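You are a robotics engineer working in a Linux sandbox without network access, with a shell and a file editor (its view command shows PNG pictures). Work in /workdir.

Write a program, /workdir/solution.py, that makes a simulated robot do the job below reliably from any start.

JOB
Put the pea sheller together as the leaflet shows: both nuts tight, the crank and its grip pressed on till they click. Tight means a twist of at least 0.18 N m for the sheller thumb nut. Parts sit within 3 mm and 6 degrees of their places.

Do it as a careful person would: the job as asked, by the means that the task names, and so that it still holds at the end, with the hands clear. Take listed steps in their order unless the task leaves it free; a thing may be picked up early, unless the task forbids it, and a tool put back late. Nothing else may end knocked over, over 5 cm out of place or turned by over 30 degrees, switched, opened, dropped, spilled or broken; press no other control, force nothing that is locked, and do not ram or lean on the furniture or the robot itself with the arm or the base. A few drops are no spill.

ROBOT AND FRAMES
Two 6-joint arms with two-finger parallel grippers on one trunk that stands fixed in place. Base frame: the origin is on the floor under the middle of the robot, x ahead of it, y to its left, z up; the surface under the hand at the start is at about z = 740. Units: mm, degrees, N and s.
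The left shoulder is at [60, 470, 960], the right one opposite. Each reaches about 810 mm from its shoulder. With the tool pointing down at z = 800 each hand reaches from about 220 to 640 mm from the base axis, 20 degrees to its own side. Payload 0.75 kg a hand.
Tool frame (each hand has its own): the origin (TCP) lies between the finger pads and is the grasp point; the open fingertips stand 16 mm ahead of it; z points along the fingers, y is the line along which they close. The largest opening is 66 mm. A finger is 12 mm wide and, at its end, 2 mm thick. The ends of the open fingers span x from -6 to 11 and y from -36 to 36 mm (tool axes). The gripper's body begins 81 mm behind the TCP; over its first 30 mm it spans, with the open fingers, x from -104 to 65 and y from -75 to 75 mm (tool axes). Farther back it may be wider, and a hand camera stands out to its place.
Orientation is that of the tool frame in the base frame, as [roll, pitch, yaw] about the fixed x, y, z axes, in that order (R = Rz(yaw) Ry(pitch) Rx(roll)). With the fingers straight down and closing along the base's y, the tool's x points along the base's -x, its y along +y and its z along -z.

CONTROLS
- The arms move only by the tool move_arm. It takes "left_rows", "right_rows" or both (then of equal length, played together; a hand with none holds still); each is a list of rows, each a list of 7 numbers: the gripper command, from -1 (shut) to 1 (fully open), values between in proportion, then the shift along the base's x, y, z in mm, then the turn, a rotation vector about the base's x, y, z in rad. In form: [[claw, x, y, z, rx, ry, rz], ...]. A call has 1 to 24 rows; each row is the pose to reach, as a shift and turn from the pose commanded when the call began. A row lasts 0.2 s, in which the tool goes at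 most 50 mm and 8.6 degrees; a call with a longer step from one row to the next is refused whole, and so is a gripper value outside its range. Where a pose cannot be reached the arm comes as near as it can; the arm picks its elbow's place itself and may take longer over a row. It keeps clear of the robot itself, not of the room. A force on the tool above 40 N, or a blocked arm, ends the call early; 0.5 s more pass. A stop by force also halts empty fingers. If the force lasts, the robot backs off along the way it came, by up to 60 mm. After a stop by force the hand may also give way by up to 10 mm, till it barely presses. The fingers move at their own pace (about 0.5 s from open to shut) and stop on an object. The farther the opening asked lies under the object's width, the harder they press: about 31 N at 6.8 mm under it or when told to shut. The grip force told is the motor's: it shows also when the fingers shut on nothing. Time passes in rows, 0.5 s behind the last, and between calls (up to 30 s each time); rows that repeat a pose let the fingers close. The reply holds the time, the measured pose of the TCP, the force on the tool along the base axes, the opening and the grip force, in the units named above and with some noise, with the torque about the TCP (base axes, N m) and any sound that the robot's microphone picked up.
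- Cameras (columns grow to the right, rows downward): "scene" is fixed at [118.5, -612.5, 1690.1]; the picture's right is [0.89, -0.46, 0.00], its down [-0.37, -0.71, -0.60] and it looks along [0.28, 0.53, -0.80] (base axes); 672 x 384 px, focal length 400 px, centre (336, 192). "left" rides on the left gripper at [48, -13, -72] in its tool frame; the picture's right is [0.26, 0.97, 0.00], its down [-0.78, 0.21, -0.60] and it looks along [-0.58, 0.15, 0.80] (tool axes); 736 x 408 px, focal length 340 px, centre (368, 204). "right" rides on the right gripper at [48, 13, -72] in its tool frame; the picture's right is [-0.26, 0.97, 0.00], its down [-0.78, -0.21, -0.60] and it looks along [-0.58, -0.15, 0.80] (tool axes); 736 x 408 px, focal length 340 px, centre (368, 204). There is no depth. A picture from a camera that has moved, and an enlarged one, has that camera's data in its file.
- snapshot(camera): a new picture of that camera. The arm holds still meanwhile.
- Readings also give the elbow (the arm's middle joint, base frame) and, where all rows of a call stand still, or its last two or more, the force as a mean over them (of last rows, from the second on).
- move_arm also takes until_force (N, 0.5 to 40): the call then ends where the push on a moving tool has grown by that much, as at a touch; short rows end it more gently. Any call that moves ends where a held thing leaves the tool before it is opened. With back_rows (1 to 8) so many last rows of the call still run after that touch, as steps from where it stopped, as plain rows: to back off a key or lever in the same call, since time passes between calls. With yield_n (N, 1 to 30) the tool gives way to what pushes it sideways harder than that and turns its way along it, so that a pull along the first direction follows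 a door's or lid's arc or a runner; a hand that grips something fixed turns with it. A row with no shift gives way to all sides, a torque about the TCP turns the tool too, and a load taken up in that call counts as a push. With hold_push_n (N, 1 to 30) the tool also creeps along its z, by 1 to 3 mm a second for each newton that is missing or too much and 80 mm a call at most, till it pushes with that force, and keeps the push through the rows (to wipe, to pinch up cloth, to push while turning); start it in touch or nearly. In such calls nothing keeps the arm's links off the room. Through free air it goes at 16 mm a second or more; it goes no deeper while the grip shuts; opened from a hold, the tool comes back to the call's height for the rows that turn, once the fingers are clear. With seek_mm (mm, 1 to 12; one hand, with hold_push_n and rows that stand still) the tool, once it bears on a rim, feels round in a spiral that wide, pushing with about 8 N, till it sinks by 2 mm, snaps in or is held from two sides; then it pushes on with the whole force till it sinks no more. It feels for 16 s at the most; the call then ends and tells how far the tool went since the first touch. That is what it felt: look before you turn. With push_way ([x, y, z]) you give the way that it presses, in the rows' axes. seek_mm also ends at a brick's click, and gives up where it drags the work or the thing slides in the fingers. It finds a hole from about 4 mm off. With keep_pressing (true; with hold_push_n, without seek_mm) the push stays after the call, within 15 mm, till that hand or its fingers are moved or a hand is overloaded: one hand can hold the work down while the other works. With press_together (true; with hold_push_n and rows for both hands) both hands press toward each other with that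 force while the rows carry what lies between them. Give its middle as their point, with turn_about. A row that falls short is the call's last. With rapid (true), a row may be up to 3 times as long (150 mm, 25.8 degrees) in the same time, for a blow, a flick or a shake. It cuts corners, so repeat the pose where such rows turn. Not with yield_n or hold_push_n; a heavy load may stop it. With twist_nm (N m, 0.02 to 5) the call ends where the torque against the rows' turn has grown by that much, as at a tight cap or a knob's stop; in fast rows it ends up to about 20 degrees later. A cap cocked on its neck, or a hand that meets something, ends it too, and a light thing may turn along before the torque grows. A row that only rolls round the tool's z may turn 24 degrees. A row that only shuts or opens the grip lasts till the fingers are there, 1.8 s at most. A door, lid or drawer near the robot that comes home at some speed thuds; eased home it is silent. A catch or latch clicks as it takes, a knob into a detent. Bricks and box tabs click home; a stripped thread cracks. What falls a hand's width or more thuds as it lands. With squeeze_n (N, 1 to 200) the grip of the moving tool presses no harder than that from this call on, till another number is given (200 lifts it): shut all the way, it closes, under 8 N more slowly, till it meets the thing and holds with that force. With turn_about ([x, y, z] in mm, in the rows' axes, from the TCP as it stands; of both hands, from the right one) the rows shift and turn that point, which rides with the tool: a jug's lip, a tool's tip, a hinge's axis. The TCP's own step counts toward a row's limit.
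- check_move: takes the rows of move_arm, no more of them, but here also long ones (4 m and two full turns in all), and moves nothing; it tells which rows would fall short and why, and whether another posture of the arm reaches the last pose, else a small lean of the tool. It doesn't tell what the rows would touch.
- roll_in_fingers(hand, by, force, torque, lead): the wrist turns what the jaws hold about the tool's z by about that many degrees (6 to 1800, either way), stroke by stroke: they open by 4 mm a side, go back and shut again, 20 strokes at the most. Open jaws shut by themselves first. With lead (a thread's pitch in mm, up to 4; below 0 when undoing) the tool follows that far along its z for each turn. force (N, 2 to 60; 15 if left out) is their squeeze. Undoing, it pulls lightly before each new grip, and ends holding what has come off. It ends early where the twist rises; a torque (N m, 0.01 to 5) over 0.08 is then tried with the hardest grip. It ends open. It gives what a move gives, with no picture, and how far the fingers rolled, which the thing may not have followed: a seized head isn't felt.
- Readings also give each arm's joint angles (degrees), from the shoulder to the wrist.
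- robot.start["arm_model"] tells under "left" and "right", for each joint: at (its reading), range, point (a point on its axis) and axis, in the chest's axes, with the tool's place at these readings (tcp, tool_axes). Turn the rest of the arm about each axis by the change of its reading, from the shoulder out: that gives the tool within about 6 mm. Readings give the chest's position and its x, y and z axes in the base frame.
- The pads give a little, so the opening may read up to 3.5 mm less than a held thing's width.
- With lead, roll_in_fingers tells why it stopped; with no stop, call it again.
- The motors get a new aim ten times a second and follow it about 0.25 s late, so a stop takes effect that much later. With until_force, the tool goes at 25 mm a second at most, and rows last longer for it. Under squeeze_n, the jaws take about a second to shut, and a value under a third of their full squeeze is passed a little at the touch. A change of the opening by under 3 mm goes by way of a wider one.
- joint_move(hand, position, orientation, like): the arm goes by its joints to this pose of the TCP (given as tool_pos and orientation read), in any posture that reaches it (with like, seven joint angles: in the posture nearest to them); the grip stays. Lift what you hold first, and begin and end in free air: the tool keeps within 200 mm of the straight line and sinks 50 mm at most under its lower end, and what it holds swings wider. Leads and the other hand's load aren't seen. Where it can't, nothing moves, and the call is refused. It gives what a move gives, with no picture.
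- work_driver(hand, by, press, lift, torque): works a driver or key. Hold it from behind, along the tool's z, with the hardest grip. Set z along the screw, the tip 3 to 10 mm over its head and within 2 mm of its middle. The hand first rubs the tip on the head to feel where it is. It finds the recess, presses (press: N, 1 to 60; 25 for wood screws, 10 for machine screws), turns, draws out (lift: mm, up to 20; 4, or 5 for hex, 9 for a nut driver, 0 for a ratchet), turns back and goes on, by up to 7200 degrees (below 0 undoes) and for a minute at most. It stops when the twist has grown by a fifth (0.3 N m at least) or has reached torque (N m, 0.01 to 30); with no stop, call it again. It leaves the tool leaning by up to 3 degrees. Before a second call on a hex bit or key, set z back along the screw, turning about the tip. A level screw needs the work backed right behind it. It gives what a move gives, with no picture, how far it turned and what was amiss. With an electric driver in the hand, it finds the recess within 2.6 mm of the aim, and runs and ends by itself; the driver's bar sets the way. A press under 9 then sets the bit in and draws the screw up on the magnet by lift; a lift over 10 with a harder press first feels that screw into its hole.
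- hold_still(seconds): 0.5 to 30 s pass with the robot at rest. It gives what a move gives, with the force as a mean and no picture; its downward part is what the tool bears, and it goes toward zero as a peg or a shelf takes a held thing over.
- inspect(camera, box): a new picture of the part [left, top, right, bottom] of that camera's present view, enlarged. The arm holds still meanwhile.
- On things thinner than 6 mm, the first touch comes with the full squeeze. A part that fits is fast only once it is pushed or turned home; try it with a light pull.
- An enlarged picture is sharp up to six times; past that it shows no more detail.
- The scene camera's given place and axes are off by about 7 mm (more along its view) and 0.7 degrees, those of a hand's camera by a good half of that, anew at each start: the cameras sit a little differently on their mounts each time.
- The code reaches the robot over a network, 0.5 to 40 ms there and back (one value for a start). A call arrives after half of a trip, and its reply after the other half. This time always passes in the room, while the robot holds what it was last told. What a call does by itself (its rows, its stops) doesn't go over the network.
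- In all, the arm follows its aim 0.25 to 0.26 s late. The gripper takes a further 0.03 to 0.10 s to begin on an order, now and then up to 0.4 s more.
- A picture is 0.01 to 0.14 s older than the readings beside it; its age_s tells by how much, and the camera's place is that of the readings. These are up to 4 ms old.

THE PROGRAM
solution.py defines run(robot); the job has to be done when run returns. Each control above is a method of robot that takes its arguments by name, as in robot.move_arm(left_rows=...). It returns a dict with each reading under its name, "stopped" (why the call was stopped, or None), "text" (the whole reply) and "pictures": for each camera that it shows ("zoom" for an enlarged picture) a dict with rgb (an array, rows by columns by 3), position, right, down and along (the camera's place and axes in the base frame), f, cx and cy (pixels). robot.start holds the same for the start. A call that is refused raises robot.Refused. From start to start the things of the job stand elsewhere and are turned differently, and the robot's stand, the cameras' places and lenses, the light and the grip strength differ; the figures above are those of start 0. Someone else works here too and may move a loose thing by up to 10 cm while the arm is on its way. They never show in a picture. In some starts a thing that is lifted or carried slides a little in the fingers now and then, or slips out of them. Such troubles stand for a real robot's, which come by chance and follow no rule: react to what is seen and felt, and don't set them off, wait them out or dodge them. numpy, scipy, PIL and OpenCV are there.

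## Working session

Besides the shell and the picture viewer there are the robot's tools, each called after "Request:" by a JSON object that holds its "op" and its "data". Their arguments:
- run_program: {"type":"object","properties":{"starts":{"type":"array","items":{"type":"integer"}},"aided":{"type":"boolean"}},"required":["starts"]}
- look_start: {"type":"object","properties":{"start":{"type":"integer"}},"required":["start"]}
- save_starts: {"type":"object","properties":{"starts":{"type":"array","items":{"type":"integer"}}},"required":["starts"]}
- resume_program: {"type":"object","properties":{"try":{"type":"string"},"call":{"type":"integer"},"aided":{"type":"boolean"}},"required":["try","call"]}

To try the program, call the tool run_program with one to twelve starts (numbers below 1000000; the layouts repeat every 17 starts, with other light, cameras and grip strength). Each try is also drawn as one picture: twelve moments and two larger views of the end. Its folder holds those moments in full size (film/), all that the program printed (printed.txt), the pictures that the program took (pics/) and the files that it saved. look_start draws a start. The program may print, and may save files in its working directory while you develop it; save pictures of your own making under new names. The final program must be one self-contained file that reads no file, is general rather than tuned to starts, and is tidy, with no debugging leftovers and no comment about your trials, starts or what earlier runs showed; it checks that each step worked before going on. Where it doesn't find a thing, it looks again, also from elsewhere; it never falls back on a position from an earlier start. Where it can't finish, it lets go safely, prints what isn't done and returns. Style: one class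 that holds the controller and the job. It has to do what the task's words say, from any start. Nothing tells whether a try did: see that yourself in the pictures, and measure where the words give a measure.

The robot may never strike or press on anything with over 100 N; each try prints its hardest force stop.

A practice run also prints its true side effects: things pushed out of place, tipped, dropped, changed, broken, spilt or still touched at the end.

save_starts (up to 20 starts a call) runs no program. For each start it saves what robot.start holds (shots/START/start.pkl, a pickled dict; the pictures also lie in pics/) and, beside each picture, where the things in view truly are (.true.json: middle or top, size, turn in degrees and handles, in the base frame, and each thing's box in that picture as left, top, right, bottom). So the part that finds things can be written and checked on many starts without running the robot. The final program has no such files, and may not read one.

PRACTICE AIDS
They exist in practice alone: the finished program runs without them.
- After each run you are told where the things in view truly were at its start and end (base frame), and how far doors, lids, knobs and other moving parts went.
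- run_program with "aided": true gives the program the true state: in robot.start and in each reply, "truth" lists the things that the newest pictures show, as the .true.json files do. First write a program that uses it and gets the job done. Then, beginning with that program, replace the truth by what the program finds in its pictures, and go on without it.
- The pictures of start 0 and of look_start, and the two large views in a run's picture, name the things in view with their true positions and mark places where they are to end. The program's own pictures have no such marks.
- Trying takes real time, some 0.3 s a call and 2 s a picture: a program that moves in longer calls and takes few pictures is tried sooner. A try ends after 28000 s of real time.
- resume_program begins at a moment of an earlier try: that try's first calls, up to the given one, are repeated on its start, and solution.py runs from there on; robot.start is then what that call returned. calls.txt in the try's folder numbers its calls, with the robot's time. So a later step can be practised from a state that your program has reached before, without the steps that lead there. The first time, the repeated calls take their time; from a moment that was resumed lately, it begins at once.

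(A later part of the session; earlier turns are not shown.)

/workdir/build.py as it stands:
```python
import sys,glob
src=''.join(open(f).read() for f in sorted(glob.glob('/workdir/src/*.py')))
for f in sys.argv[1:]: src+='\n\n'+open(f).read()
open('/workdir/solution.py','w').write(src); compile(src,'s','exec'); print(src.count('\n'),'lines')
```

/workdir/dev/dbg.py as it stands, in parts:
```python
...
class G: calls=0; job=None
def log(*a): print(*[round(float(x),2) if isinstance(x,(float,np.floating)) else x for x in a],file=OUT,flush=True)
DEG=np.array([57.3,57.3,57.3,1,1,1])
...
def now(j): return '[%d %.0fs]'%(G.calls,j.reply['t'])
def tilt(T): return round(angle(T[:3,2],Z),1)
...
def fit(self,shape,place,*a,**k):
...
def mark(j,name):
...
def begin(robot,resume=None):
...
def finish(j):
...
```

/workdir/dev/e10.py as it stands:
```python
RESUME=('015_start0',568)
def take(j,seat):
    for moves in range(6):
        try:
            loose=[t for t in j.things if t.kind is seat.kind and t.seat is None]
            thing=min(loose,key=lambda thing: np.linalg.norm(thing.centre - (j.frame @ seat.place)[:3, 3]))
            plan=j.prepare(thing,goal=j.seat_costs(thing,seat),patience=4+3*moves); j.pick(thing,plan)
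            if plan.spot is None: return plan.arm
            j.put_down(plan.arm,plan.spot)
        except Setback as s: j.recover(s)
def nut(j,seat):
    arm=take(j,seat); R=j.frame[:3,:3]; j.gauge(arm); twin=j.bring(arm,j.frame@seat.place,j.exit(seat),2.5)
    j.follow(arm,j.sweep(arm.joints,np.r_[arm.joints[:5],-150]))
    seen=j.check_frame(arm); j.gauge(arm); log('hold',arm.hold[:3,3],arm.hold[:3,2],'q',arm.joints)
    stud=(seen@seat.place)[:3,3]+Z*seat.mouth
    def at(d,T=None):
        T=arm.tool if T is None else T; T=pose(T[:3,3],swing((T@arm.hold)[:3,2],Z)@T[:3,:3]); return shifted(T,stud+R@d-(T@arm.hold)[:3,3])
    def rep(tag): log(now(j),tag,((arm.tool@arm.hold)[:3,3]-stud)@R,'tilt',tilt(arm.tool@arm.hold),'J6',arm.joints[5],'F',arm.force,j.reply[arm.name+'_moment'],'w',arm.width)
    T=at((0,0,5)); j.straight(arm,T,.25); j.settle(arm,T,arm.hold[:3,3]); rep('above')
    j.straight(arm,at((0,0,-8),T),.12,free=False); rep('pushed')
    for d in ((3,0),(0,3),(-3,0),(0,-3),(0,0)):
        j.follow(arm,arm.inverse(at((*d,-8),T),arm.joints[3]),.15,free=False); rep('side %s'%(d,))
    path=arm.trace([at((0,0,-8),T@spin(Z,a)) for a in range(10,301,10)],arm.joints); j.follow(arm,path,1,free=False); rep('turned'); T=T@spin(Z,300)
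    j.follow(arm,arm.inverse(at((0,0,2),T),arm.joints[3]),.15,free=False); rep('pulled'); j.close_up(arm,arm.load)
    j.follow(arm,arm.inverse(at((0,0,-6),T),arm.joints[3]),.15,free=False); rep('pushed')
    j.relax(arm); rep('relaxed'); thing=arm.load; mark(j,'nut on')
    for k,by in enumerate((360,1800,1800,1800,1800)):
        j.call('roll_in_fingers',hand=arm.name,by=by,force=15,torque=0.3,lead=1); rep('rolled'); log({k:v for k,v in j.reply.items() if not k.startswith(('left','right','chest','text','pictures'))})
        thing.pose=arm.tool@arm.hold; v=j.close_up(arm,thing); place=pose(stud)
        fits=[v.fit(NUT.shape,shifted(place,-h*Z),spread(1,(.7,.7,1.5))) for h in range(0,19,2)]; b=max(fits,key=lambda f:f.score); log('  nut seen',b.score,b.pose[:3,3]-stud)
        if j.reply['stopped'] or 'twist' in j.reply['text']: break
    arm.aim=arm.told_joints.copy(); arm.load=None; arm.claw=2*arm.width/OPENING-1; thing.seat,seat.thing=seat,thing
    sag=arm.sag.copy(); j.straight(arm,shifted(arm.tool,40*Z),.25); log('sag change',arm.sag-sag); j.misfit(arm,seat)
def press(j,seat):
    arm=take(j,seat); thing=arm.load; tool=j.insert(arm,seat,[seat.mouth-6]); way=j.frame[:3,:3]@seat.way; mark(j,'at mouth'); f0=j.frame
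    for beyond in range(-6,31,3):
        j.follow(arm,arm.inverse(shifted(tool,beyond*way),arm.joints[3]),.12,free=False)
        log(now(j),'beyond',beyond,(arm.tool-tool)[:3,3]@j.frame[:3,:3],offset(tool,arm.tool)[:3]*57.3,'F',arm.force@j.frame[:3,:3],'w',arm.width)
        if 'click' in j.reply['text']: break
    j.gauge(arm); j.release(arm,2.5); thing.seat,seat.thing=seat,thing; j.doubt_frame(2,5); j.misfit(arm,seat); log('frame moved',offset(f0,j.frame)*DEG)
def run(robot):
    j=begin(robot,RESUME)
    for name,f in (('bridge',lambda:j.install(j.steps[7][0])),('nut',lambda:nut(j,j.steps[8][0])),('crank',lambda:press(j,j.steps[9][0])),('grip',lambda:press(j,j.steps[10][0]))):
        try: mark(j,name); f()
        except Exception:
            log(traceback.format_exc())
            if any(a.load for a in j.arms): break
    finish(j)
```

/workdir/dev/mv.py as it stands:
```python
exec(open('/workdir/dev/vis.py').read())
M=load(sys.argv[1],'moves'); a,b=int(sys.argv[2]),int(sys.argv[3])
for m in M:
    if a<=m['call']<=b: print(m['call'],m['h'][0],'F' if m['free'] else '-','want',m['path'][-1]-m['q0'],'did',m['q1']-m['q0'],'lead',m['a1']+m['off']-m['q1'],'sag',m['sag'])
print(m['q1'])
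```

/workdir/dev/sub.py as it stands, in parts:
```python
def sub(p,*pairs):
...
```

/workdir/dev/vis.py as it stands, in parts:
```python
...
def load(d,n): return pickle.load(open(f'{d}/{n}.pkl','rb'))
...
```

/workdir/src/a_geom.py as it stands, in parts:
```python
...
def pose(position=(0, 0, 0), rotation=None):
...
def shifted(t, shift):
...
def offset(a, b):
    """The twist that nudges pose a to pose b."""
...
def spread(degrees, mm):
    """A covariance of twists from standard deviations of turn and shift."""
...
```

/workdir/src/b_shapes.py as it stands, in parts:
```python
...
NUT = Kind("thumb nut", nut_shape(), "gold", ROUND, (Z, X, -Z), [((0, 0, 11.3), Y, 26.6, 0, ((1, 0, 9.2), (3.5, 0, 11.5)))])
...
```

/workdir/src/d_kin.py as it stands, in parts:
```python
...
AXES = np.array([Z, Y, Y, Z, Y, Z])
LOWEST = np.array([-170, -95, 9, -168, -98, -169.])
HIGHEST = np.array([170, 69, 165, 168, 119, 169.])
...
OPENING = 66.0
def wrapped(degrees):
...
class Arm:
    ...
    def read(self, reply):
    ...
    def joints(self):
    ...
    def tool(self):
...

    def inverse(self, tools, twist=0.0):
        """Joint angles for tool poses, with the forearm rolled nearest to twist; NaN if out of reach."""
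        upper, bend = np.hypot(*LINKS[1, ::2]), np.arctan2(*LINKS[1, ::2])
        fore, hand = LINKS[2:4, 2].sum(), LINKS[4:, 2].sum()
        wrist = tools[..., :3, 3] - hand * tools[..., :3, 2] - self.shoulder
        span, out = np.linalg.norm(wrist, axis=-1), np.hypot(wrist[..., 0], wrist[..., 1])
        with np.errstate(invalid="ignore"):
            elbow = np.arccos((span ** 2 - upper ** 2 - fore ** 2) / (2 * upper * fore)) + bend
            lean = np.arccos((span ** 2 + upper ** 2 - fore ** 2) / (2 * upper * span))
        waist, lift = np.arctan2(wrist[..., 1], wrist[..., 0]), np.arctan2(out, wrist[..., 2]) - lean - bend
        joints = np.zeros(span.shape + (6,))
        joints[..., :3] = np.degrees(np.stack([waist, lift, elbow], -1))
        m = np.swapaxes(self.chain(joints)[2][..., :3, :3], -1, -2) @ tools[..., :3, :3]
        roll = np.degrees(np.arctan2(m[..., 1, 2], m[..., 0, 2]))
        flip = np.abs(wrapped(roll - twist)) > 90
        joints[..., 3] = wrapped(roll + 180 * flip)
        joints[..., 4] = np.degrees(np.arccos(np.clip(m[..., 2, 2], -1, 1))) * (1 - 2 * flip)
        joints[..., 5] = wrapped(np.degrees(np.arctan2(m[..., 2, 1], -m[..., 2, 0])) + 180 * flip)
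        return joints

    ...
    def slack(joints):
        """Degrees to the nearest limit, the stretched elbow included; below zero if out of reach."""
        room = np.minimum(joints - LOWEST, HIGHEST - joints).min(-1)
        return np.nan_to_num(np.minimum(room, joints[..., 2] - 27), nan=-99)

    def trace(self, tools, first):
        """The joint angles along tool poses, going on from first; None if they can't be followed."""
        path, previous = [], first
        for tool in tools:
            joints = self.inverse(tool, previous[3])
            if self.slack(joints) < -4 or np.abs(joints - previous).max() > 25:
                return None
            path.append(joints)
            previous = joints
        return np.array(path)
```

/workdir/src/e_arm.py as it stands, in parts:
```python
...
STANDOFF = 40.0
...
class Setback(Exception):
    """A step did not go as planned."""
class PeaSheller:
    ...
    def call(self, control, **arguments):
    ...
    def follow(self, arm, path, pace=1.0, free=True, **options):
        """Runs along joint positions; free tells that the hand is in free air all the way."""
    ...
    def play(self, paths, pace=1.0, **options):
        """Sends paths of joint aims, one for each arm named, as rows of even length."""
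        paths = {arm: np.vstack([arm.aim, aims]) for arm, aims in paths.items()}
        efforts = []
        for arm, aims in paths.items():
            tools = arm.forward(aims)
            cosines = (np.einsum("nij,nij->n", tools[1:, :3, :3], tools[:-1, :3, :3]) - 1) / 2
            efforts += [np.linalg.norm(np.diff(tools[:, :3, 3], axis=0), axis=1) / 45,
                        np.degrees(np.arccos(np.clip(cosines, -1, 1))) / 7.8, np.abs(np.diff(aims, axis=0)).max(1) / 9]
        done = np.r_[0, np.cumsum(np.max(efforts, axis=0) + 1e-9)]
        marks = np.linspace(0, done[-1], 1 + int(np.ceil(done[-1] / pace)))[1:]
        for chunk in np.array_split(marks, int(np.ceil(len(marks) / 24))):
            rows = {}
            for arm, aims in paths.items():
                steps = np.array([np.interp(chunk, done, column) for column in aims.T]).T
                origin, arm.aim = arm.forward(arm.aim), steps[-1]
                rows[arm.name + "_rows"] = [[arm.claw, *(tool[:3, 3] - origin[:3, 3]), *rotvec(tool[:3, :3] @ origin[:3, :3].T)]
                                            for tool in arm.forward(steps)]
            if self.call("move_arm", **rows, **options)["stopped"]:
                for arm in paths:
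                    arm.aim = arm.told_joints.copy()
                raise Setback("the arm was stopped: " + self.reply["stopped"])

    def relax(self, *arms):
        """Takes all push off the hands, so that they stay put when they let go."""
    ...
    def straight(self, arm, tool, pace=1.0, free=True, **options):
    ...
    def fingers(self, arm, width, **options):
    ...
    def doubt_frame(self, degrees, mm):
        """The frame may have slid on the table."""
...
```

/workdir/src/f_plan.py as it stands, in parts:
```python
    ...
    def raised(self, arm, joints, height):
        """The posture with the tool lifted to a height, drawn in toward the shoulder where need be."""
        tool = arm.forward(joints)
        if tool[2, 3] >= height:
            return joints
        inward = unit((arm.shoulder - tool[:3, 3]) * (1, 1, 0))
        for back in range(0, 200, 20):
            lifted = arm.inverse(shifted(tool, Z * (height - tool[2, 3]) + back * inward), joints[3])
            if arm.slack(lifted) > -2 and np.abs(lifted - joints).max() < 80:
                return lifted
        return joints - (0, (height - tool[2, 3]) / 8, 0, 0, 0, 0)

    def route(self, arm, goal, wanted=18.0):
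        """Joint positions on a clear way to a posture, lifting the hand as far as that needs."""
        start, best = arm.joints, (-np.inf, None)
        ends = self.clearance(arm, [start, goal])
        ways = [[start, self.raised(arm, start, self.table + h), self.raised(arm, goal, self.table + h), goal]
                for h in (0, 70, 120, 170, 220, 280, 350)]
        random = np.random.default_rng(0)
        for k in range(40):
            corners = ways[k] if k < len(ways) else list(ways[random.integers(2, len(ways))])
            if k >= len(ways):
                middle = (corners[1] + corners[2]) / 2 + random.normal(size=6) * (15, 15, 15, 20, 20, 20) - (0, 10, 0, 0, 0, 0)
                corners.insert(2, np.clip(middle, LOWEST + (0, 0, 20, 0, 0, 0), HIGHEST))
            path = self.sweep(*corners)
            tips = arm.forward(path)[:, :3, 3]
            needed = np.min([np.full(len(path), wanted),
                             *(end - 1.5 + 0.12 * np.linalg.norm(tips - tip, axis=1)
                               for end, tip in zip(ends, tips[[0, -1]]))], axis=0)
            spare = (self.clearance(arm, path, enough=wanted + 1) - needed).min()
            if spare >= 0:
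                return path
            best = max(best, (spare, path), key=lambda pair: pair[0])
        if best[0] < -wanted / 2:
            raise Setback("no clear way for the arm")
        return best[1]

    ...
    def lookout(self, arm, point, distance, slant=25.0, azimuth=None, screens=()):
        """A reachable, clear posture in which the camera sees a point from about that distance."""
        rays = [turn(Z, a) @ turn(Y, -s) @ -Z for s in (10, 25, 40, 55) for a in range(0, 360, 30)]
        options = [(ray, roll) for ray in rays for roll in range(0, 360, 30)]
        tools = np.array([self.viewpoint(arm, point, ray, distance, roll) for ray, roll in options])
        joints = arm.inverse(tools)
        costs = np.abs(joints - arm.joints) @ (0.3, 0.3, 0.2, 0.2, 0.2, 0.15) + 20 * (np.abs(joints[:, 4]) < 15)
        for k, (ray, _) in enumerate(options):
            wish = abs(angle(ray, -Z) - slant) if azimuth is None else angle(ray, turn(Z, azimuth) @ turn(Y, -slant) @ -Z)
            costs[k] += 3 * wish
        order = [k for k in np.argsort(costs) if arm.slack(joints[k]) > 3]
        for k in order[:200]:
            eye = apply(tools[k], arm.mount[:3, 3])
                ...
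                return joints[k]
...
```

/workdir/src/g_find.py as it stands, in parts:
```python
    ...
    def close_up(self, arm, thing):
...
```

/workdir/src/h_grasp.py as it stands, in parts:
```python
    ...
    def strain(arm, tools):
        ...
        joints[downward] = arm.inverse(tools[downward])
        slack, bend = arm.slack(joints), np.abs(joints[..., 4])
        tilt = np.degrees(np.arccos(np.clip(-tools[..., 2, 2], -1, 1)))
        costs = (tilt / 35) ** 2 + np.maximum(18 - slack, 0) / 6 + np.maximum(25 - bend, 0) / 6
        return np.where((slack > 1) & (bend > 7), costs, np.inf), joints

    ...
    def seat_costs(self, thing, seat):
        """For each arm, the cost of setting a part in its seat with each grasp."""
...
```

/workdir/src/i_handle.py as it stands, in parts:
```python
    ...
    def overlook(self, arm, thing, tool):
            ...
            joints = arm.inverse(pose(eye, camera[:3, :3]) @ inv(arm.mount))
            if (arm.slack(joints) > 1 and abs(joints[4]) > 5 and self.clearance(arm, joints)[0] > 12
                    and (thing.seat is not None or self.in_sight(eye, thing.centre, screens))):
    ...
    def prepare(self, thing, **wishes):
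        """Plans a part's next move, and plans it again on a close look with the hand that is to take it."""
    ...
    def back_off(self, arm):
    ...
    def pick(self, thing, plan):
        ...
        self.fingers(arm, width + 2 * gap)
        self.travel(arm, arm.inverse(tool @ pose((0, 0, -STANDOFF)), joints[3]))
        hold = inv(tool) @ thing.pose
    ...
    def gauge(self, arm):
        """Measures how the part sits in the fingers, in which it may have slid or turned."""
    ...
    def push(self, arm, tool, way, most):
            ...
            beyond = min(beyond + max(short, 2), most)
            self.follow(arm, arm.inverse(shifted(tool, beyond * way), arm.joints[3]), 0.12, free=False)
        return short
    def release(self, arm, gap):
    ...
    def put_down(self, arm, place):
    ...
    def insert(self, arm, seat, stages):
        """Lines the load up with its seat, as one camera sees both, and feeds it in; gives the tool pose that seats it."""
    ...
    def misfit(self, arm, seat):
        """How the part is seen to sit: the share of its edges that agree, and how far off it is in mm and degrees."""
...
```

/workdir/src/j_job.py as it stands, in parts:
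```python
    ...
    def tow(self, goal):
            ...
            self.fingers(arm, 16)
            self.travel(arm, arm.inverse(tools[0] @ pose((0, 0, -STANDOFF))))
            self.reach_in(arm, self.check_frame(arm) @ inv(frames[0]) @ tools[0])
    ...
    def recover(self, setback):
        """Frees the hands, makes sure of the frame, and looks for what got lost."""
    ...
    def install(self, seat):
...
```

```bash
cd /workdir; python3 - <<'E'
exec(open('dev/sub.py').read())
sub('src/d_kin.py',
("LOWEST = np.array([-170, -95, 9, -168, -98, -169.])","LOWEST = np.array([-170, -95, 27, -168, 8, -169.])"),
('''    def inverse(self, tools, twist=0.0):
        """Joint angles for tool poses, with the forearm rolled nearest to twist; NaN if out of reach."""''',
'''    def inverse(self, tools):
        """Joint angles for tool poses, with the wrist always bent the same way; NaN if out of reach."""'''),
('''        roll = np.degrees(np.arctan2(m[..., 1, 2], m[..., 0, 2]))
        flip = np.abs(wrapped(roll - twist)) > 90
        joints[..., 3] = wrapped(roll + 180 * flip)
        joints[..., 4] = np.degrees(np.arccos(np.clip(m[..., 2, 2], -1, 1))) * (1 - 2 * flip)
        joints[..., 5] = wrapped(np.degrees(np.arctan2(m[..., 2, 1], -m[..., 2, 0])) + 180 * flip)
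''','''        joints[..., 3] = np.degrees(np.arctan2(m[..., 1, 2], m[..., 0, 2]))
        joints[..., 4] = np.degrees(np.arccos(np.clip(m[..., 2, 2], -1, 1)))
        joints[..., 5] = np.degrees(np.arctan2(m[..., 2, 1], -m[..., 2, 0]))
'''),
('''        """Degrees to the nearest limit, the stretched elbow included; below zero if out of reach."""
        room = np.minimum(joints - LOWEST, HIGHEST - joints).min(-1)
        return np.nan_to_num(np.minimum(room, joints[..., 2] - 27), nan=-99)''',
'''        """Degrees to the nearest limit, a stretched elbow or wrist included; below zero if out of reach."""
        return np.nan_to_num(np.minimum(joints - LOWEST, HIGHEST - joints).min(-1), nan=-99)'''),
("self.inverse(tool, previous[3])","self.inverse(tool)"))
sub('src/f_plan.py',("back * inward), joints[3])","back * inward))"),("np.clip(middle, LOWEST + (0, 0, 20, 0, 0, 0), HIGHEST)","np.clip(middle, LOWEST + 5, HIGHEST - 5)"),
(" + 20 * (np.abs(joints[:, 4]) < 15)"," + 20 * (joints[:, 4] < 20)"))
sub('src/i_handle.py',("pose((0, 0, -STANDOFF)), joints[3]))","pose((0, 0, -STANDOFF))))"),(", arm.joints[3])",")"),(" and abs(joints[4]) > 5 and"," and"))
sub('src/h_grasp.py',('''        slack, bend = arm.slack(joints), np.abs(joints[..., 4])
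''','''        slack = arm.slack(joints)
'''),('''np.maximum(25 - bend, 0) / 6
        return np.where((slack > 1) & (bend > 7), costs, np.inf), joints''','''np.maximum(np.abs(joints[..., 3]) - 80, 0) / 25
        return np.where(slack > 1, costs, np.inf), joints'''))
sub('src/e_arm.py',('''            if self.call("move_arm", **rows, **options)["stopped"]:
                for arm in paths:
                    arm.aim = arm.told_joints.copy()
                raise Setback("the arm was stopped: " + self.reply["stopped"])''',
'''            if self.call("move_arm", **rows, **options)["stopped"] or "out of reach" in self.reply["text"]:
                for arm in paths:
                    arm.aim = arm.told_joints.copy()
                raise Setback("the arm was stopped: %s" % (self.reply["stopped"] or "out of reach"))'''))
s=open('dev/e10.py').read().replace(",arm.joints[3])",")").replace("RESUME=('015_start0',568)","RESUME=('021_start0',599)")
s=s.replace("key=lambda thing: np.linalg.norm(thing.centre - (j.frame @ seat.place)[:3, 3]))","key=lambda thing: -thing.pose[2,2])")
s=s.replace("(('bridge',lambda:j.install(j.steps[7][0])),","(")
open('dev/e10.py','w').write(s)
E
python3 build.py dev/dbg.py dev/e10.py
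```

```text
2173 lines
```

Request:
{"op": "resume_program", "data": {"try": "021_start0", "call": 599}}

```text
start 0: the program ran to its end; ended at 737 s after 49 calls; force stops 0; side effects: none; picture: runs/022_start0/film.png
truly, at the start (base frame, mm): sheller frame middle [366.0, 42.0, 822.0], turned 86.0 degrees; bronze bearing fork middle [443.0, 428.0, 773.0], turned -78.0 degrees; black pressure block middle [278.0, 320.0, 757.0], turned 76.0 degrees; roller spring middle [336.0, 244.0, 758.0], turned 102.0 degrees; tin pod guide middle [513.0, -118.0, 754.0], turned 3.0 degrees; bronze bearing fork middle [374.0, 163.0, 764.0], turned -1.0 degrees; black pressure block middle [519.0, 229.0, 761.0], turned -68.0 degrees; roller spring middle [349.0, 510.0, 749.0], turned -177.0 degrees; tin pod guide middle [565.0, -230.0, 763.0], turned -90.0 degrees; white pea catcher middle [319.0, -194.0, 764.0], turned 77.0 degrees; yellow hull catcher middle [557.0, 61.0, 755.0], turned 71.0 degrees; green drive roller middle [565.0, 328.0, 766.0], turned -176.0 degrees; cream top roller middle [500.0, 340.0, 766.0], turned -167.0 degrees; blue bridge plate middle [475.0, -442.0, 759.0], turned 62.0 degrees; sheller thumb nut middle [494.0, 170.0, 753.0], turned -76.0 degrees; sheller thumb nut middle [469.0, 234.0, 757.0], turned -173.0 degrees
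truly, at the end (base frame, mm): sheller frame middle [348.0, 30.0, 822.0], turned 90.0 degrees; black pressure block middle [276.0, 320.0, 757.0], turned 77.0 degrees; tin pod guide middle [513.0, -118.0, 754.0], turned 3.0 degrees; bronze bearing fork middle [348.0, -33.0, 824.0], turned 90.0 degrees; black pressure block middle [348.0, -33.0, 861.0], turned -90.0 degrees; roller spring middle [349.0, 510.0, 749.0], turned -177.0 degrees; tin pod guide middle [565.0, -230.0, 763.0], turned -90.0 degrees; white pea catcher middle [411.0, 31.0, 767.0], turned 89.0 degrees; yellow hull catcher middle [285.0, 29.0, 767.0], turned 90.0 degrees; green drive roller middle [348.0, 42.0, 813.0], turned 180.0 degrees; cream top roller middle [349.0, 29.0, 843.0], turned 0.0 degrees; blue bridge plate middle [346.0, 29.0, 893.0], turned 90.0 degrees; sheller thumb nut middle [494.0, 170.0, 753.0], turned -76.0 degrees; sheller thumb nut middle [328.0, -32.0, 903.0], turned 12.0 degrees; sheller crank middle [378.0, -378.0, 763.0], turned 92.0 degrees; black crank grip middle [265.0, -389.0, 760.0], turned 5.0 degrees
setback: the fingers met something on the way to the thumb nut
```

```bash
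cd /workdir; grep -v " sight" runs/022_start0/o.txt | cut -c1-300
```

```text
===== [599 672s] nut cpu 0 wall 0
[602 678s] prepare thumb nut left at [462.9 238.4 757.9] moved [-0.8  0.6 -0.5] tilt 0.5 m 0.8 w 26.6 way [ 0.  0. -1.] spot None v 0
[612 687s]   settle False [-0.8 -2.4  1.5] [ 0.1 -0.9  0.1] n 4
[613 688s] SETBACK the fingers met something on the way to the thumb nut v 1
[618 694s] prepare thumb nut left at [462.7 239.  757.9] moved [-0.5  0.1  0.1] tilt 0.9 m 0.79 w 26.6 way [ 0.  0. -1.] spot None v 3
[626 703s] pick width 25.8 fit 0.64 262.8 [0.4 0.  0. ] hold-nom [ 0.  -0.1  0.   0.   0.   0.4]
[627 703s] gauge 0.74 221 d [-0.1 -0.6 -0.1 -0.5  0.1  0. ] w 25.8 v 5
[632 712s] gauge 0.75 222 d [ 0.3  0.   0.1  0.  -0.1 -0.2] w 25.8 v 7
hold [ 0.4 -0.  20.7] [ 0.  0. -1.] q [ -62.6   49.6   34.6    1.2   96.  -150.4]
[639 719s]   settle False [ 0.9 -0.3 -6.8] [ 0.1 -0.1 -0.1] n 6
[639 719s] above [ 0.9 -0.3 -1.8] tilt 0.2 J6 -149.9 F [ 2.3 -5.4  0.4] [-0.05, -0.02, -0.02] w 25.8
[640 721s] pushed [  0.3  -0.8 -11. ] tilt 0.4 J6 -149.9 F [-0.6  4.3  5.6] [0.11, 0.05, 0.03] w 25.8
[641 722s] side (3, 0) [  0.4  -0.5 -10.9] tilt 0.0 J6 -149.92 F [ 4.  -7.3 -9. ] [-0.2, -0.12, 0.0] w 25.8
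[642 723s] side (0, 3) [  0.7  -0.3 -10.7] tilt 0.1 J6 -150.17 F [  9.5 -15.7   0.7] [-0.03, -0.01, -0.02] w 25.8
[643 724s] side (-3, 0) [  0.2  -0.7 -11.1] tilt 1.1 J6 -150.0 F [-6.  14.3  0.9] [-0.13, -0.17, -0.03] w 25.8
[644 726s] side (0, -3) [  0.1  -0.8 -11. ] tilt 0.7 J6 -149.61 F [ 2.4 -7.5  2.2] [0.19, -0.02, 0.04] w 25.8
[645 726s] side (0, 0) [  0.1  -0.7 -11. ] tilt 0.6 J6 -149.62 F [ 3.9 -7.3  1.7] [0.23, 0.09, 0.0] w 25.8
[647 735s] turned [  0.1  -0.7 -11.9] tilt 0.9 J6 149.72 F [ 1.9 -7.3 -2.9] [0.16, -0.11, 0.06] w 25.8
[648 737s] !! move_arm ['stopped in row 3 (left hand): the held thing left the tool; the commanded pose is now the measured one'] ['stopped', 'text', 't', 'stopped in row 3 (left hand)', 'pictures']
Traceback (most recent call last):
  File "solution.py", line 2169, in run
    try: mark(j,name); f()
                       ~^^
  File "solution.py", line 2168, in <lambda>
    for name,f in (('nut',lambda:nut(j,j.steps[8][0])),('crank',lambda:press(j,j.steps[9][0])),('grip',lambda:press(j,j.steps[10][0]))):
                                 ~~~^^^^^^^^^^^^^^^^^
  File "solution.py", line 2149, in nut
    j.follow(arm,arm.inverse(at((0,0,2),T)),.15,free=False); rep('pulled'); j.close_up(arm,arm.load)
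    ~~~~~~~~^^^^^^^^^^^^^^^^^^^^^^^^^^^^^^^^^^^^^^^^^^^^^^^
  File "solution.py", line 2050, in g
    r=f(self,*a,**k)
  File "solution.py", line 933, in follow
    self.play({arm: aims}, pace, **options)
    ~~~~~~~~~^^^^^^^^^^^^^^^^^^^^^^^^^^^^^^
  File "solution.py", line 959, in play
    raise Setback("the arm was stopped: %s" % (self.reply["stopped"] or "out of reach"))
<run_path>.Setback: the arm was stopped: stopped in row 3 (left hand): the held thing left the tool; the commanded pose is now the measured one

===== [648 737s] end cpu 6 wall 125
```

```bash
cd /workdir; python3 dev/mv.py runs/022_start0 605 648 | cut -c1-230; ls runs/022_start0 runs/022_start0/film; tail -5 runs/022_start0/calls.txt
```

```text
606 l F want [ 0.36  2.09 -0.06 -0.25 -2.01  0.65] did [ 0.42  1.72  0.03 -0.28 -2.28  1.03] lead [ 0.11  0.1  -0.59  0.35  0.21 -0.31] sag [ 0.09 -0.27 -0.14  0.41  0.21 -0.04]
607 l F want [ 0.    0.32  0.    0.    0.14 -0.24] did [ 0.01  0.12 -0.06 -0.11  0.45 -0.31] lead [ 0.03  0.23 -0.17  0.55  0.39 -0.37] sag [ 0.04  0.03 -0.23  0.44  0.43 -0.34]
608 l - want [-0.07  2.8   0.28  0.15 -3.04 -0.07] did [-0.01  2.5   1.02  0.19 -3.61 -0.17] lead [-0.1   0.53 -0.61  0.5   0.47 -0.18] sag [ 0.04  0.23 -0.23  0.45  0.18 -0.28]
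609 l F want [-0.08  0.    0.    0.   -0.54  0.  ] did [ 0.02  0.05  0.04  0.14 -0.6   0.01] lead [-0.13 -1.06 -0.27  0.31 -0.03 -0.29] sag [ 0.04  0.23 -0.23  0.45  0.18 -0.28]
610 l F want [-0.14  0.   -0.29  0.    0.46  0.  ] did [-0.   -0.04  0.18  0.08 -0.01 -0.06] lead [-0.27 -0.97 -1.05  0.33  0.96 -0.22] sag [-0.05  0.23 -0.23  0.41  0.23 -0.28]
611 l F want [-0.16  0.   -0.39  0.    0.36  0.  ] did [-0.13 -0.05 -0.91  0.03  1.1  -0.11] lead [-0.29 -0.96 -1.01  0.38  0.22 -0.17] sag [-0.19  0.23 -1.18  0.41  0.69 -0.28]
612 l F want [ 0.    0.    0.61  0.   -0.84  0.  ] did [ 0.02  0.05  0.17  0.02 -0.76  0.08] lead [-0.23 -1.06  0.04  0.39 -0.25 -0.35] sag [-0.21  0.23 -0.76  0.41  0.1  -0.27]
613 l - want [-0.03 -4.59 -0.65 -0.03  5.24  0.02] did [-0.06 -4.57 -0.22  0.07  4.78  0.  ] lead [-0.26 -2.28 -1.19  0.3   0.76 -0.25] sag [-0.21  0.23 -0.41  0.41  0.04 -0.27]
615 l F want [-30.94 -22.44  -5.11  -4.41  24.24  -4.77] did [-30.81 -22.62  -4.7   -4.33  23.73  -4.82] lead [-0.42 -1.95 -1.17  0.23  0.82 -0.31] sag [-0.21  0.23 -0.41  0.41  0.04 -0.27]
617 l F want [ 30.77  22.31   5.2    4.33 -23.04  34.84] did [ 30.55  22.44   4.63   4.17 -22.36  35.12] lead [-0.02  0.25  0.2   0.6  -0.5  -0.4 ] sag [-0.31  0.37 -0.73  0.34  0.45 -0.22]
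620 l F want [ 0.16  0.71 -1.19  0.16  1.05 -0.74] did [ 0.16  0.79 -0.74 -0.09  0.89 -0.35] lead [-0.06  0.19 -1.08  0.82  0.33 -0.93] sag [-0.14  0.27 -0.28  0.47 -0.1  -0.44]
622 l F want [-0.02  1.9  -0.02  0.39 -2.21 -0.42] did [ 0.11  1.78 -0.05  0.22 -2.46 -0.36] lead [-0.27  0.33 -0.6   0.98  0.01 -0.92] sag [-0.14  0.21 -0.63  0.72  0.03 -0.76]
623 l F want [-0.07  0.    0.    0.    0.41  0.  ] did [-0.02 -0.03  0.06  0.03  0.18 -0.13] lead [-0.44 -0.91 -0.69  0.82  0.73 -0.67] sag [-0.31  0.3  -0.63  0.85  0.23 -0.8 ]
624 l - want [-0.1   2.63  0.38  0.14 -2.82  0.07] did [-0.13  2.64  0.27  0.03 -2.6  -0.05] lead [-0.4   0.3  -0.16  1.06 -0.07 -0.65] sag [-0.36  0.3  -0.63  0.85  0.41 -0.77]
626 l - want [ 0.12 -3.52 -0.34 -0.44  3.6   0.17] did [ 0.02 -3.53 -0.03 -0.24  3.87  0.15] lead [-0.18 -2.17 -1.3   0.55  0.42 -0.65] sag [-0.36  0.3  -0.63  0.85  0.41 -0.77]
629 l F want [ -31.87   13.43  -53.79   -0.68   38.11 -159.02] did [ -32.36   14.17  -54.79    0.53   39.11 -160.09] lead [ 0.05 -3.26  0.73 -0.45 -0.85  0.2 ] sag [-0.36  0.3  -0.63  0.85  0.41 -0.77]
630 l F want [0.   0.   0.   0.   0.   3.53] did [-0.03 -0.22  0.26  0.24  0.01  3.21] lead [ 0.06 -1.48 -0.09 -0.52 -0.39  0.51] sag [ 0.03 -0.29  0.17 -0.27 -0.38  0.09]
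633 l F want [ 0.69 -0.77  3.15 -1.73 -3.08  0.53] did [ 0.3  -0.14  2.06 -1.48 -2.49  0.38] lead [ 0.5  -2.44  1.12 -0.89 -1.25  0.59] sag [ 0.03  1.02 -0.33 -0.55 -0.38  0.34]
634 l F want [0.3  0.   0.   0.   0.25 0.  ] did [ 0.33 -0.07 -0.1  -0.21  0.62  0.25] lead [ 0.39 -0.96  0.65 -0.54 -0.96  0.22] sag [ 0.35  0.38  0.54 -0.74 -0.86  0.46]
635 l F want [ 0.    0.    0.    0.   -0.26 -0.16] did [-0.03  0.13 -0.29  0.04 -0.19 -0.34] lead [ 0.35 -1.15  0.83 -0.54 -1.5   0.26] sag [ 0.32  0.38  0.54 -0.5  -1.15  0.19]
636 l F want [0.06 0.   0.17 0.   0.   0.2 ] did [ 0.09 -0.16  1.25 -0.03 -0.73  0.06] lead [ 0.38 -0.87  0.34 -0.47 -0.48  0.57] sag [ 0.32  0.38  1.06 -0.5  -1.21  0.33]
637 l F want [ 0.   -0.41  0.    0.   -0.11  0.17] did [ 0.01  0.17  0.    0.08 -0.02  0.51] lead [ 0.3  -1.77  0.19 -0.58 -0.77  0.23] sag [ 0.3   1.64  0.19 -0.5  -0.41  0.47]
638 l F want [ 0.  -0.6  0.   0.   0.  -0.3] did [ 0.03 -0.83 -0.8   0.06  0.93 -0.34] lead [ 0.27 -3.68  0.99 -0.56 -1.43  0.14] sag [ 0.3  -1.09  0.19 -0.5  -0.5   0.2 ]
639 l F want [-0.1   0.    1.26  0.   -1.37  0.  ] did [-0.03 -0.19  2.93 -0.   -2.74 -0.04] lead [ 0.15 -2.12 -0.19 -0.49 -0.36  0.27] sag [ 0.3  -0.9   1.12 -0.5  -1.46  0.23]
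640 l - want [-0.    0.13  0.94 -0.18 -1.12  0.08] did [ 0.02  0.74  0.37 -0.02 -0.75 -0.01] lead [ 0.2  -0.23  0.72 -0.76 -1.    0.41] sag [ 0.23  0.38 -0.22 -0.5  -0.36  0.23]
641 l - want [ 0.12 -1.6   2.43 -0.16 -1.23  0.23] did [ 0.02 -0.65  1.2  -0.11 -0.94 -0.02] lead [ 0.4  -3.38  1.37 -0.64 -0.92  0.58] sag [ 0.23  0.38 -0.22 -0.5  -0.36  0.23]
642 l - want [-0.32 -0.48  0.36 -0.04  0.11 -0.17] did [-0.04 -0.19  0.32  0.1  -0.17 -0.25] lead [-0.13 -2.73  0.18 -0.64  0.19  0.21] sag [ 0.23  0.38 -0.22 -0.5  -0.36  0.23]
643 l - want [-0.15  1.28 -2.92 -0.14  1.67  0.2 ] did [-0.05  1.86 -3.44  0.14  2.64  0.17] lead [ 0.05 -0.2  -0.05 -0.88 -1.07  0.35] sag [ 0.23  0.38 -0.22 -0.5  -0.36  0.23]
644 l - want [ 0.31 -1.09  1.48 -0.29 -1.42  0.44] did [ 0.12 -0.46  0.85 -0.3  -0.7   0.38] lead [ 0.5  -3.08  0.77 -0.59 -1.35  0.39] sag [ 0.23  0.38 -0.22 -0.5  -0.36  0.23]
645 l - want [-0.08 -1.17  1.65  0.01 -1.2  -0.21] did [ 0.01 -0.14  0.27 -0.05 -0.21 -0.  ] lead [ 0.06 -3.48  1.53 -0.44 -1.62 -0.08] sag [ 0.23  0.38 -0.22 -0.5  -0.36  0.23]
647 l - want [ -0.41  -1.36   2.     0.78  -1.5  299.48] did [ -0.24   0.07   0.06   0.54  -0.08 299.33] lead [ 0.14 -3.87  2.08 -0.35 -2.05  0.47] sag [ 0.23  0.38 -0.22 -0.5  -0.36  0.23]
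[-62.03  49.73  39.24  -0.08  91.2  149.72]
runs/022_start0:
calls.txt
film
film.png
moves.pkl
o.txt
pics
printed.txt
shots.pkl
solution.py
states.pkl

runs/022_start0/film:
00_634s.png
01_634s.png
02_668s.png
03_668s.png
04_668s.png
05_668s.png
06_708s.png
07_708s.png
08_708s.png
09_708s.png
10_737s.png
11_737s.png
644 725.6 s move_arm
645 726.3 s move_arm
646 730.9 s move_arm
647 735.3 s move_arm
648 736.9 s move_arm
```

View /workdir/runs/022_start0/film.png

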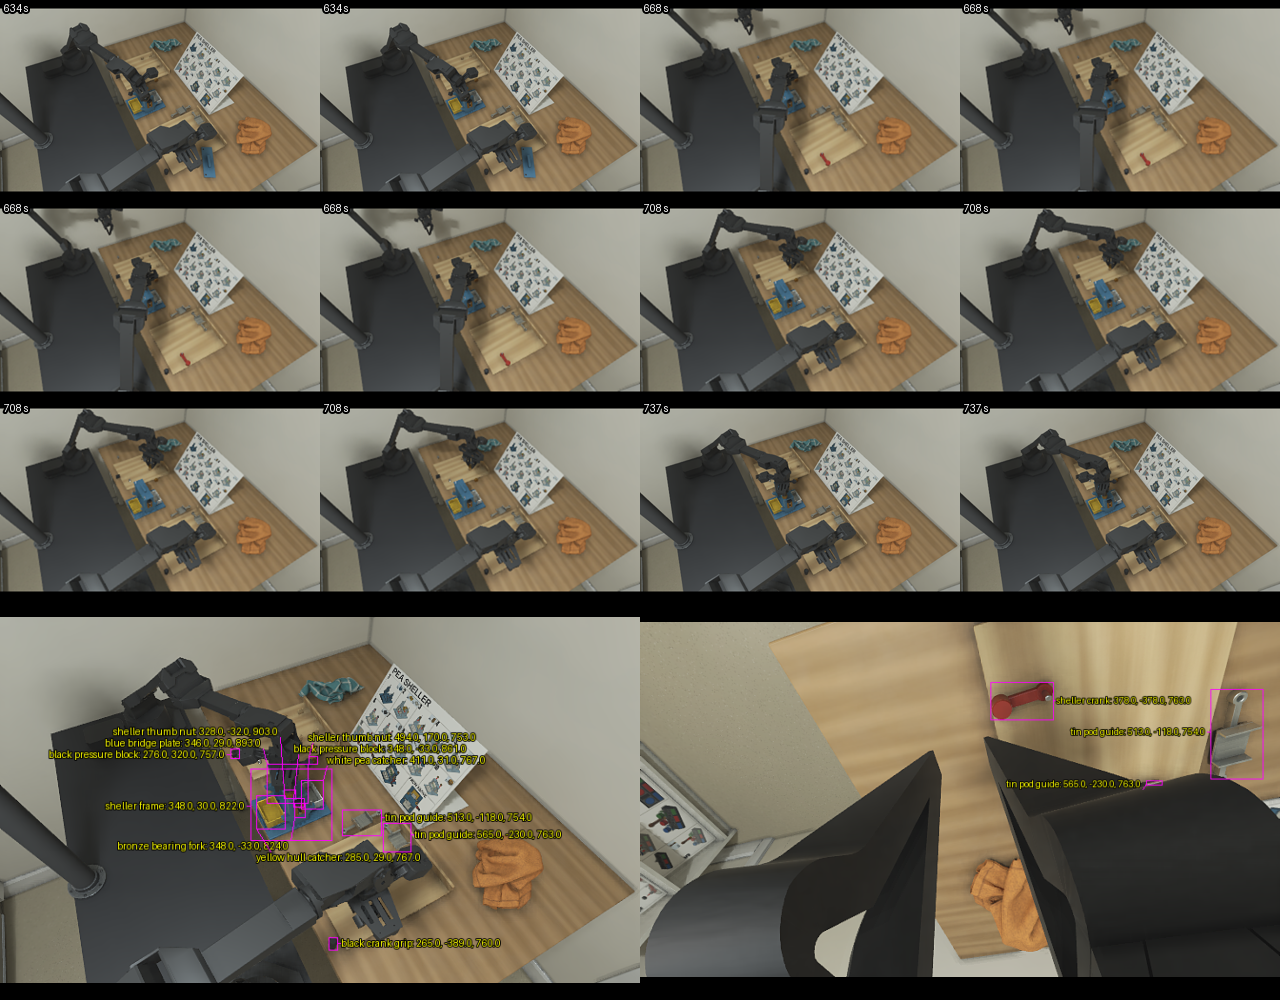

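```bash
cd /workdir; cat > dev/e11.py <<'E'
RESUME=('022_start0',648)
def take(j,seat):
    for moves in range(6):
        try:
            loose=[t for t in j.things if t.kind is seat.kind and t.seat is None]
            thing=loose[0]
            plan=j.prepare(thing,goal=j.seat_costs(thing,seat),patience=4+3*moves); j.pick(thing,plan)
            if plan.spot is None: return plan.arm
            j.put_down(plan.arm,plan.spot)
        except Setback as s: j.recover(s)
def nut(j,seat):
    arm=j.arms[0]; R=j.frame[:3,:3]; stud=(j.frame@seat.place)[:3,3]+Z*seat.mouth
    def rep(tag): log(now(j),tag,((arm.tool@arm.hold)[:3,3]-stud)@R,'tilt',tilt(arm.tool@arm.hold),'q',arm.joints,'F',arm.force,j.reply[arm.name+'_moment'],'w',arm.width)
    rep('start'); j.relax(arm); rep('relaxed'); thing=arm.load
    for k,by in enumerate((360,1800,1800,1800,1800)):
        j.call('roll_in_fingers',hand=arm.name,by=by,force=15,torque=0.3,lead=1); rep('rolled'); log({k:v for k,v in j.reply.items() if not k.startswith(('left','right','chest','text','pictures'))})
        text=j.reply['text']
        thing.pose=arm.tool@arm.hold; v=j.close_up(arm,thing); place=pose(stud)
        fits=[v.fit(NUT.shape,shifted(place,-h*Z),spread(1,(.7,.7,1.5))) for h in range(0,19,2)]; b=max(fits,key=lambda f:f.score); log('  nut seen',b.score,b.pose[:3,3]-stud)
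        if b.pose[2,3]-stud[2]<-15.8 and k>1: break
    arm.aim=arm.told_joints.copy(); arm.load=None; arm.claw=2*arm.width/OPENING-1; thing.seat,seat.thing=seat,thing
    sag=arm.sag.copy(); j.straight(arm,shifted(arm.tool,40*Z),.25); log('sag change',arm.sag-sag); j.misfit(arm,seat)
def press(j,seat):
    arm=take(j,seat); thing=arm.load; tool=j.insert(arm,seat,[seat.mouth-6]); way=j.frame[:3,:3]@seat.way; mark(j,'at mouth'); f0=j.frame
    for beyond in range(-9,31,3):
        j.follow(arm,arm.inverse(shifted(tool,beyond*way)),.12,free=False)
        log(now(j),'beyond',beyond,(arm.tool-tool)[:3,3]@j.frame[:3,:3],offset(tool,arm.tool)[:3]*57.3,'F',arm.force@j.frame[:3,:3],'w',arm.width)
        if 'click' in j.reply['text']: break
    try: j.gauge(arm)
    except Setback as s: log(s)
    j.release(arm,2.5); thing.seat,seat.thing=seat,thing; j.doubt_frame(2,5); j.misfit(arm,seat); log('frame moved',offset(f0,j.frame)*DEG)
def run(robot):
    reply=robot.start; j=begin(robot,RESUME); G.calls=647
    arm=j.arms[0]; arm.read(reply); arm.aim=[m for m in pickle.load(open('/workdir/runs/022_start0/moves.pkl','rb')) if m['call']==647][0]['a1']
    for name,f in (('nut',lambda:nut(j,j.steps[8][0])),('crank',lambda:press(j,j.steps[9][0])),('grip',lambda:press(j,j.steps[10][0]))):
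        try: mark(j,name); f()
        except Exception:
            log(traceback.format_exc())
            if name=='nut': arm.aim=arm.told_joints.copy(); arm.load=None; j.fingers(arm,50); j.back_off(arm)
            if any(a.load for a in j.arms): break
    finish(j)
E
python3 build.py dev/dbg.py dev/e11.py
```

```text
2166 lines
```

Request:
{"op": "resume_program", "data": {"try": "022_start0", "call": 647}}

```text
start 0: the program crashed; ended at 1004 s after 12 calls; force stops 0; side effects: none; picture: runs/023_start0/film.png
truly, at the start (base frame, mm): sheller frame middle [366.0, 42.0, 822.0], turned 86.0 degrees; bronze bearing fork middle [443.0, 428.0, 773.0], turned -78.0 degrees; black pressure block middle [278.0, 320.0, 757.0], turned 76.0 degrees; roller spring middle [336.0, 244.0, 758.0], turned 102.0 degrees; tin pod guide middle [513.0, -118.0, 754.0], turned 3.0 degrees; bronze bearing fork middle [374.0, 163.0, 764.0], turned -1.0 degrees; black pressure block middle [519.0, 229.0, 761.0], turned -68.0 degrees; roller spring middle [349.0, 510.0, 749.0], turned -177.0 degrees; tin pod guide middle [565.0, -230.0, 763.0], turned -90.0 degrees; white pea catcher middle [319.0, -194.0, 764.0], turned 77.0 degrees; yellow hull catcher middle [557.0, 61.0, 755.0], turned 71.0 degrees; green drive roller middle [565.0, 328.0, 766.0], turned -176.0 degrees; cream top roller middle [500.0, 340.0, 766.0], turned -167.0 degrees; blue bridge plate middle [475.0, -442.0, 759.0], turned 62.0 degrees; sheller thumb nut middle [494.0, 170.0, 753.0], turned -76.0 degrees; sheller thumb nut middle [469.0, 234.0, 757.0], turned -173.0 degrees
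truly, at the end (base frame, mm): sheller frame middle [348.0, 30.0, 822.0], turned 90.0 degrees; black pressure block middle [276.0, 320.0, 757.0], turned 77.0 degrees; roller spring middle [335.0, 244.0, 758.0], turned 102.0 degrees; tin pod guide middle [513.0, -118.0, 754.0], turned 3.0 degrees; bronze bearing fork middle [348.0, -32.0, 824.0], turned 90.0 degrees; black pressure block middle [348.0, -32.0, 861.0], turned -90.0 degrees; roller spring middle [349.0, 510.0, 749.0], turned -177.0 degrees; tin pod guide middle [565.0, -230.0, 763.0], turned -90.0 degrees; white pea catcher middle [411.0, 31.0, 767.0], turned 89.0 degrees; yellow hull catcher middle [285.0, 29.0, 767.0], turned 90.0 degrees; blue bridge plate middle [346.0, 30.0, 893.0], turned 90.0 degrees; sheller thumb nut middle [494.0, 170.0, 753.0], turned -76.0 degrees; sheller thumb nut middle [328.0, -32.0, 902.0], turned -29.0 degrees; sheller crank middle [378.0, -378.0, 763.0], turned 92.0 degrees; black crank grip middle [265.0, -389.0, 760.0], turned 5.0 degrees; sheller guide board middle [450.0, -280.0, 759.0], turned -90.0 degrees
Traceback (most recent call last):
  File "solution.py", line 2161, in run
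    try: mark(j,name); f()
                       ~^^
  File "solution.py", line 2160, in <lambda>
    for name,f in (('nut',lambda:nut(j,j.steps[8][0])),('crank',lambda:press(j,j.steps[9][0])),('grip',lambda:press(j,j.steps[10][0]))):
                                 ~~~^^^^^^^^^^^^^^^^^
  File "solution.py", line 2147, in nut
    sag=arm.sag.copy(); j.straight(arm,shifted(arm.tool,40*Z),.25); log('sag change',arm.sag-sag); j.misfit(arm,seat)
                        ~~~~~~~~~~^^^^^^^^^^^^^^^^^^^^^^^^^^^^^^^^
  File "solution.py", line 980, in straight
    raise Setback("the arm can't follow a straight way")
<run_path>.Setback: the arm can't follow a straight way

During handling of the above exception, another exception occurred:

Traceback (most recent call last):
  File "solution.py", line 2164, in run
    if name=='nut': arm.aim=arm.told_joints.copy(); arm.load=None; j.fingers(arm,50); j.back_off(arm)
                                                                                      ~~~~~~~~~~^^^^^
  File "solution.py", line 1712, in back_off
    self.straight(arm, arm.tool @ pose((0, 0, -STANDOFF)), 0.25, free=False)
    ~~~~~~~~~~~~~^^^^^^^^^^^^^^^^^^^^^^^^^^^^^^^^^^^^^^^^^^^^^^^^^^^^^^^^^^^
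  File "solution.py", line 980, in straight
    raise Setback("the arm can't follow a straight way")
<run_path>.Setback: the arm can't follow a straight way
```

```bash
cd /workdir; grep -v " sight" runs/023_start0/o.txt | cut -c1-420
```

```text
===== [647 737s] nut cpu 0 wall 0
[647 737s] start [  0.3  -0.7 -11.8] tilt 0.9 q [-62.   49.6  39.4  -0.1  91.2 149.7] F [ 2.8 -7.1 -3.5] [0.19, -0.1, 0.02] w 25.9
[648 736s] relaxed [  0.5  -0.6 -11.8] tilt 1.6 q [-62.   50.5  37.7  -0.2  92.6 149.9] F [-6.3 11.1 -5.6] [-0.17, -0.04, 0.03] w 25.9
[649 764s] !! roll_in_fingers ['fingers rolled: 14.0', 'strokes: 3', 'stopped: the arm has no room for the strokes'] ['stopped', 'text', 't', 'fingers rolled', 'strokes', 'pictures']
[649 764s] rolled [  1.9   0.6 -21.7] tilt 2.0 q [-62.1  50.5  39.7   0.1  91.1 165.5] F [ 2.7 -6.4  4.8] [0.0, 0.1, 0.15] w 24.6
{'stopped': 'the arm has no room for the strokes', 't': 763.7, 'fingers rolled': 14.0, 'strokes': 3}
  nut seen 0.76 [  1.   -0.5 -11.7]
[651 831s] !! roll_in_fingers ['fingers rolled: 156.0', 'strokes: 7'] ['stopped', 'text', 't', 'fingers rolled', 'strokes', 'pictures']
[651 831s] rolled [  0.6  -0.7 -14.8] tilt 1.0 q [-62.2  49.6  40.1   0.4  90.5 149.7] F [-0.7  0.5 -0.3] [-0.06, -0.01, 0.03] w 58.4
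{'stopped': None, 't': 831.2, 'fingers rolled': 156.0, 'strokes': 7}
  nut seen 0.7 [  0.9  -0.2 -11.7]
[653 860s] !! roll_in_fingers ['fingers rolled: 3.0', 'strokes: 3', 'stopped: the arm has no room for the strokes'] ['stopped', 'text', 't', 'fingers rolled', 'strokes', 'pictures']
[653 860s] rolled [  1.3   0.4 -14.7] tilt 1.3 q [-62.2  49.6  40.    0.3  90.9 158. ] F [-2.6  6.3 -9.7] [-0.15, -0.15, 0.05] w 25.7
{'stopped': 'the arm has no room for the strokes', 't': 860.0, 'fingers rolled': 3.0, 'strokes': 3}
  nut seen 0.75 [  1.  -0. -12.]
[655 922s] !! roll_in_fingers ['fingers rolled: 112.0', 'strokes: 6'] ['stopped', 'text', 't', 'fingers rolled', 'strokes', 'pictures']
[655 922s] rolled [  0.8  -0.4 -11.1] tilt 1.9 q [-62.1  50.9  36.9   0.2  93.3 171.9] F [-3.2  4.8 -1.3] [-0.02, 0.01, 0.03] w 60.0
{'stopped': None, 't': 921.8, 'fingers rolled': 112.0, 'strokes': 6}
  nut seen 0.74 [  1.1  -0.3 -12.1]
[657 1003s] !! roll_in_fingers ['fingers rolled: 125.0', 'strokes: 4'] ['stopped', 'text', 't', 'fingers rolled', 'strokes', 'pictures']
[657 1003s] rolled [ -0.1  -0.8 -11.2] tilt 2.4 q [-62.2  52.1  34.5   0.3  94.9 162.4] F [ 0.9 -2.  -0.9] [-0.01, -0.01, 0.03] w 60.7
{'stopped': None, 't': 1002.8, 'fingers rolled': 125.0, 'strokes': 4}
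  nut seen 0.71 [  1.4  -0.4 -12.6]
Traceback (most recent call last):
  File "solution.py", line 2161, in run
    try: mark(j,name); f()
                       ~^^
  File "solution.py", line 2160, in <lambda>
    for name,f in (('nut',lambda:nut(j,j.steps[8][0])),('crank',lambda:press(j,j.steps[9][0])),('grip',lambda:press(j,j.steps[10][0]))):
                                 ~~~^^^^^^^^^^^^^^^^^
  File "solution.py", line 2147, in nut
    sag=arm.sag.copy(); j.straight(arm,shifted(arm.tool,40*Z),.25); log('sag change',arm.sag-sag); j.misfit(arm,seat)
                        ~~~~~~~~~~^^^^^^^^^^^^^^^^^^^^^^^^^^^^^^^^
  File "solution.py", line 980, in straight
    raise Setback("the arm can't follow a straight way")
<run_path>.Setback: the arm can't follow a straight way
```

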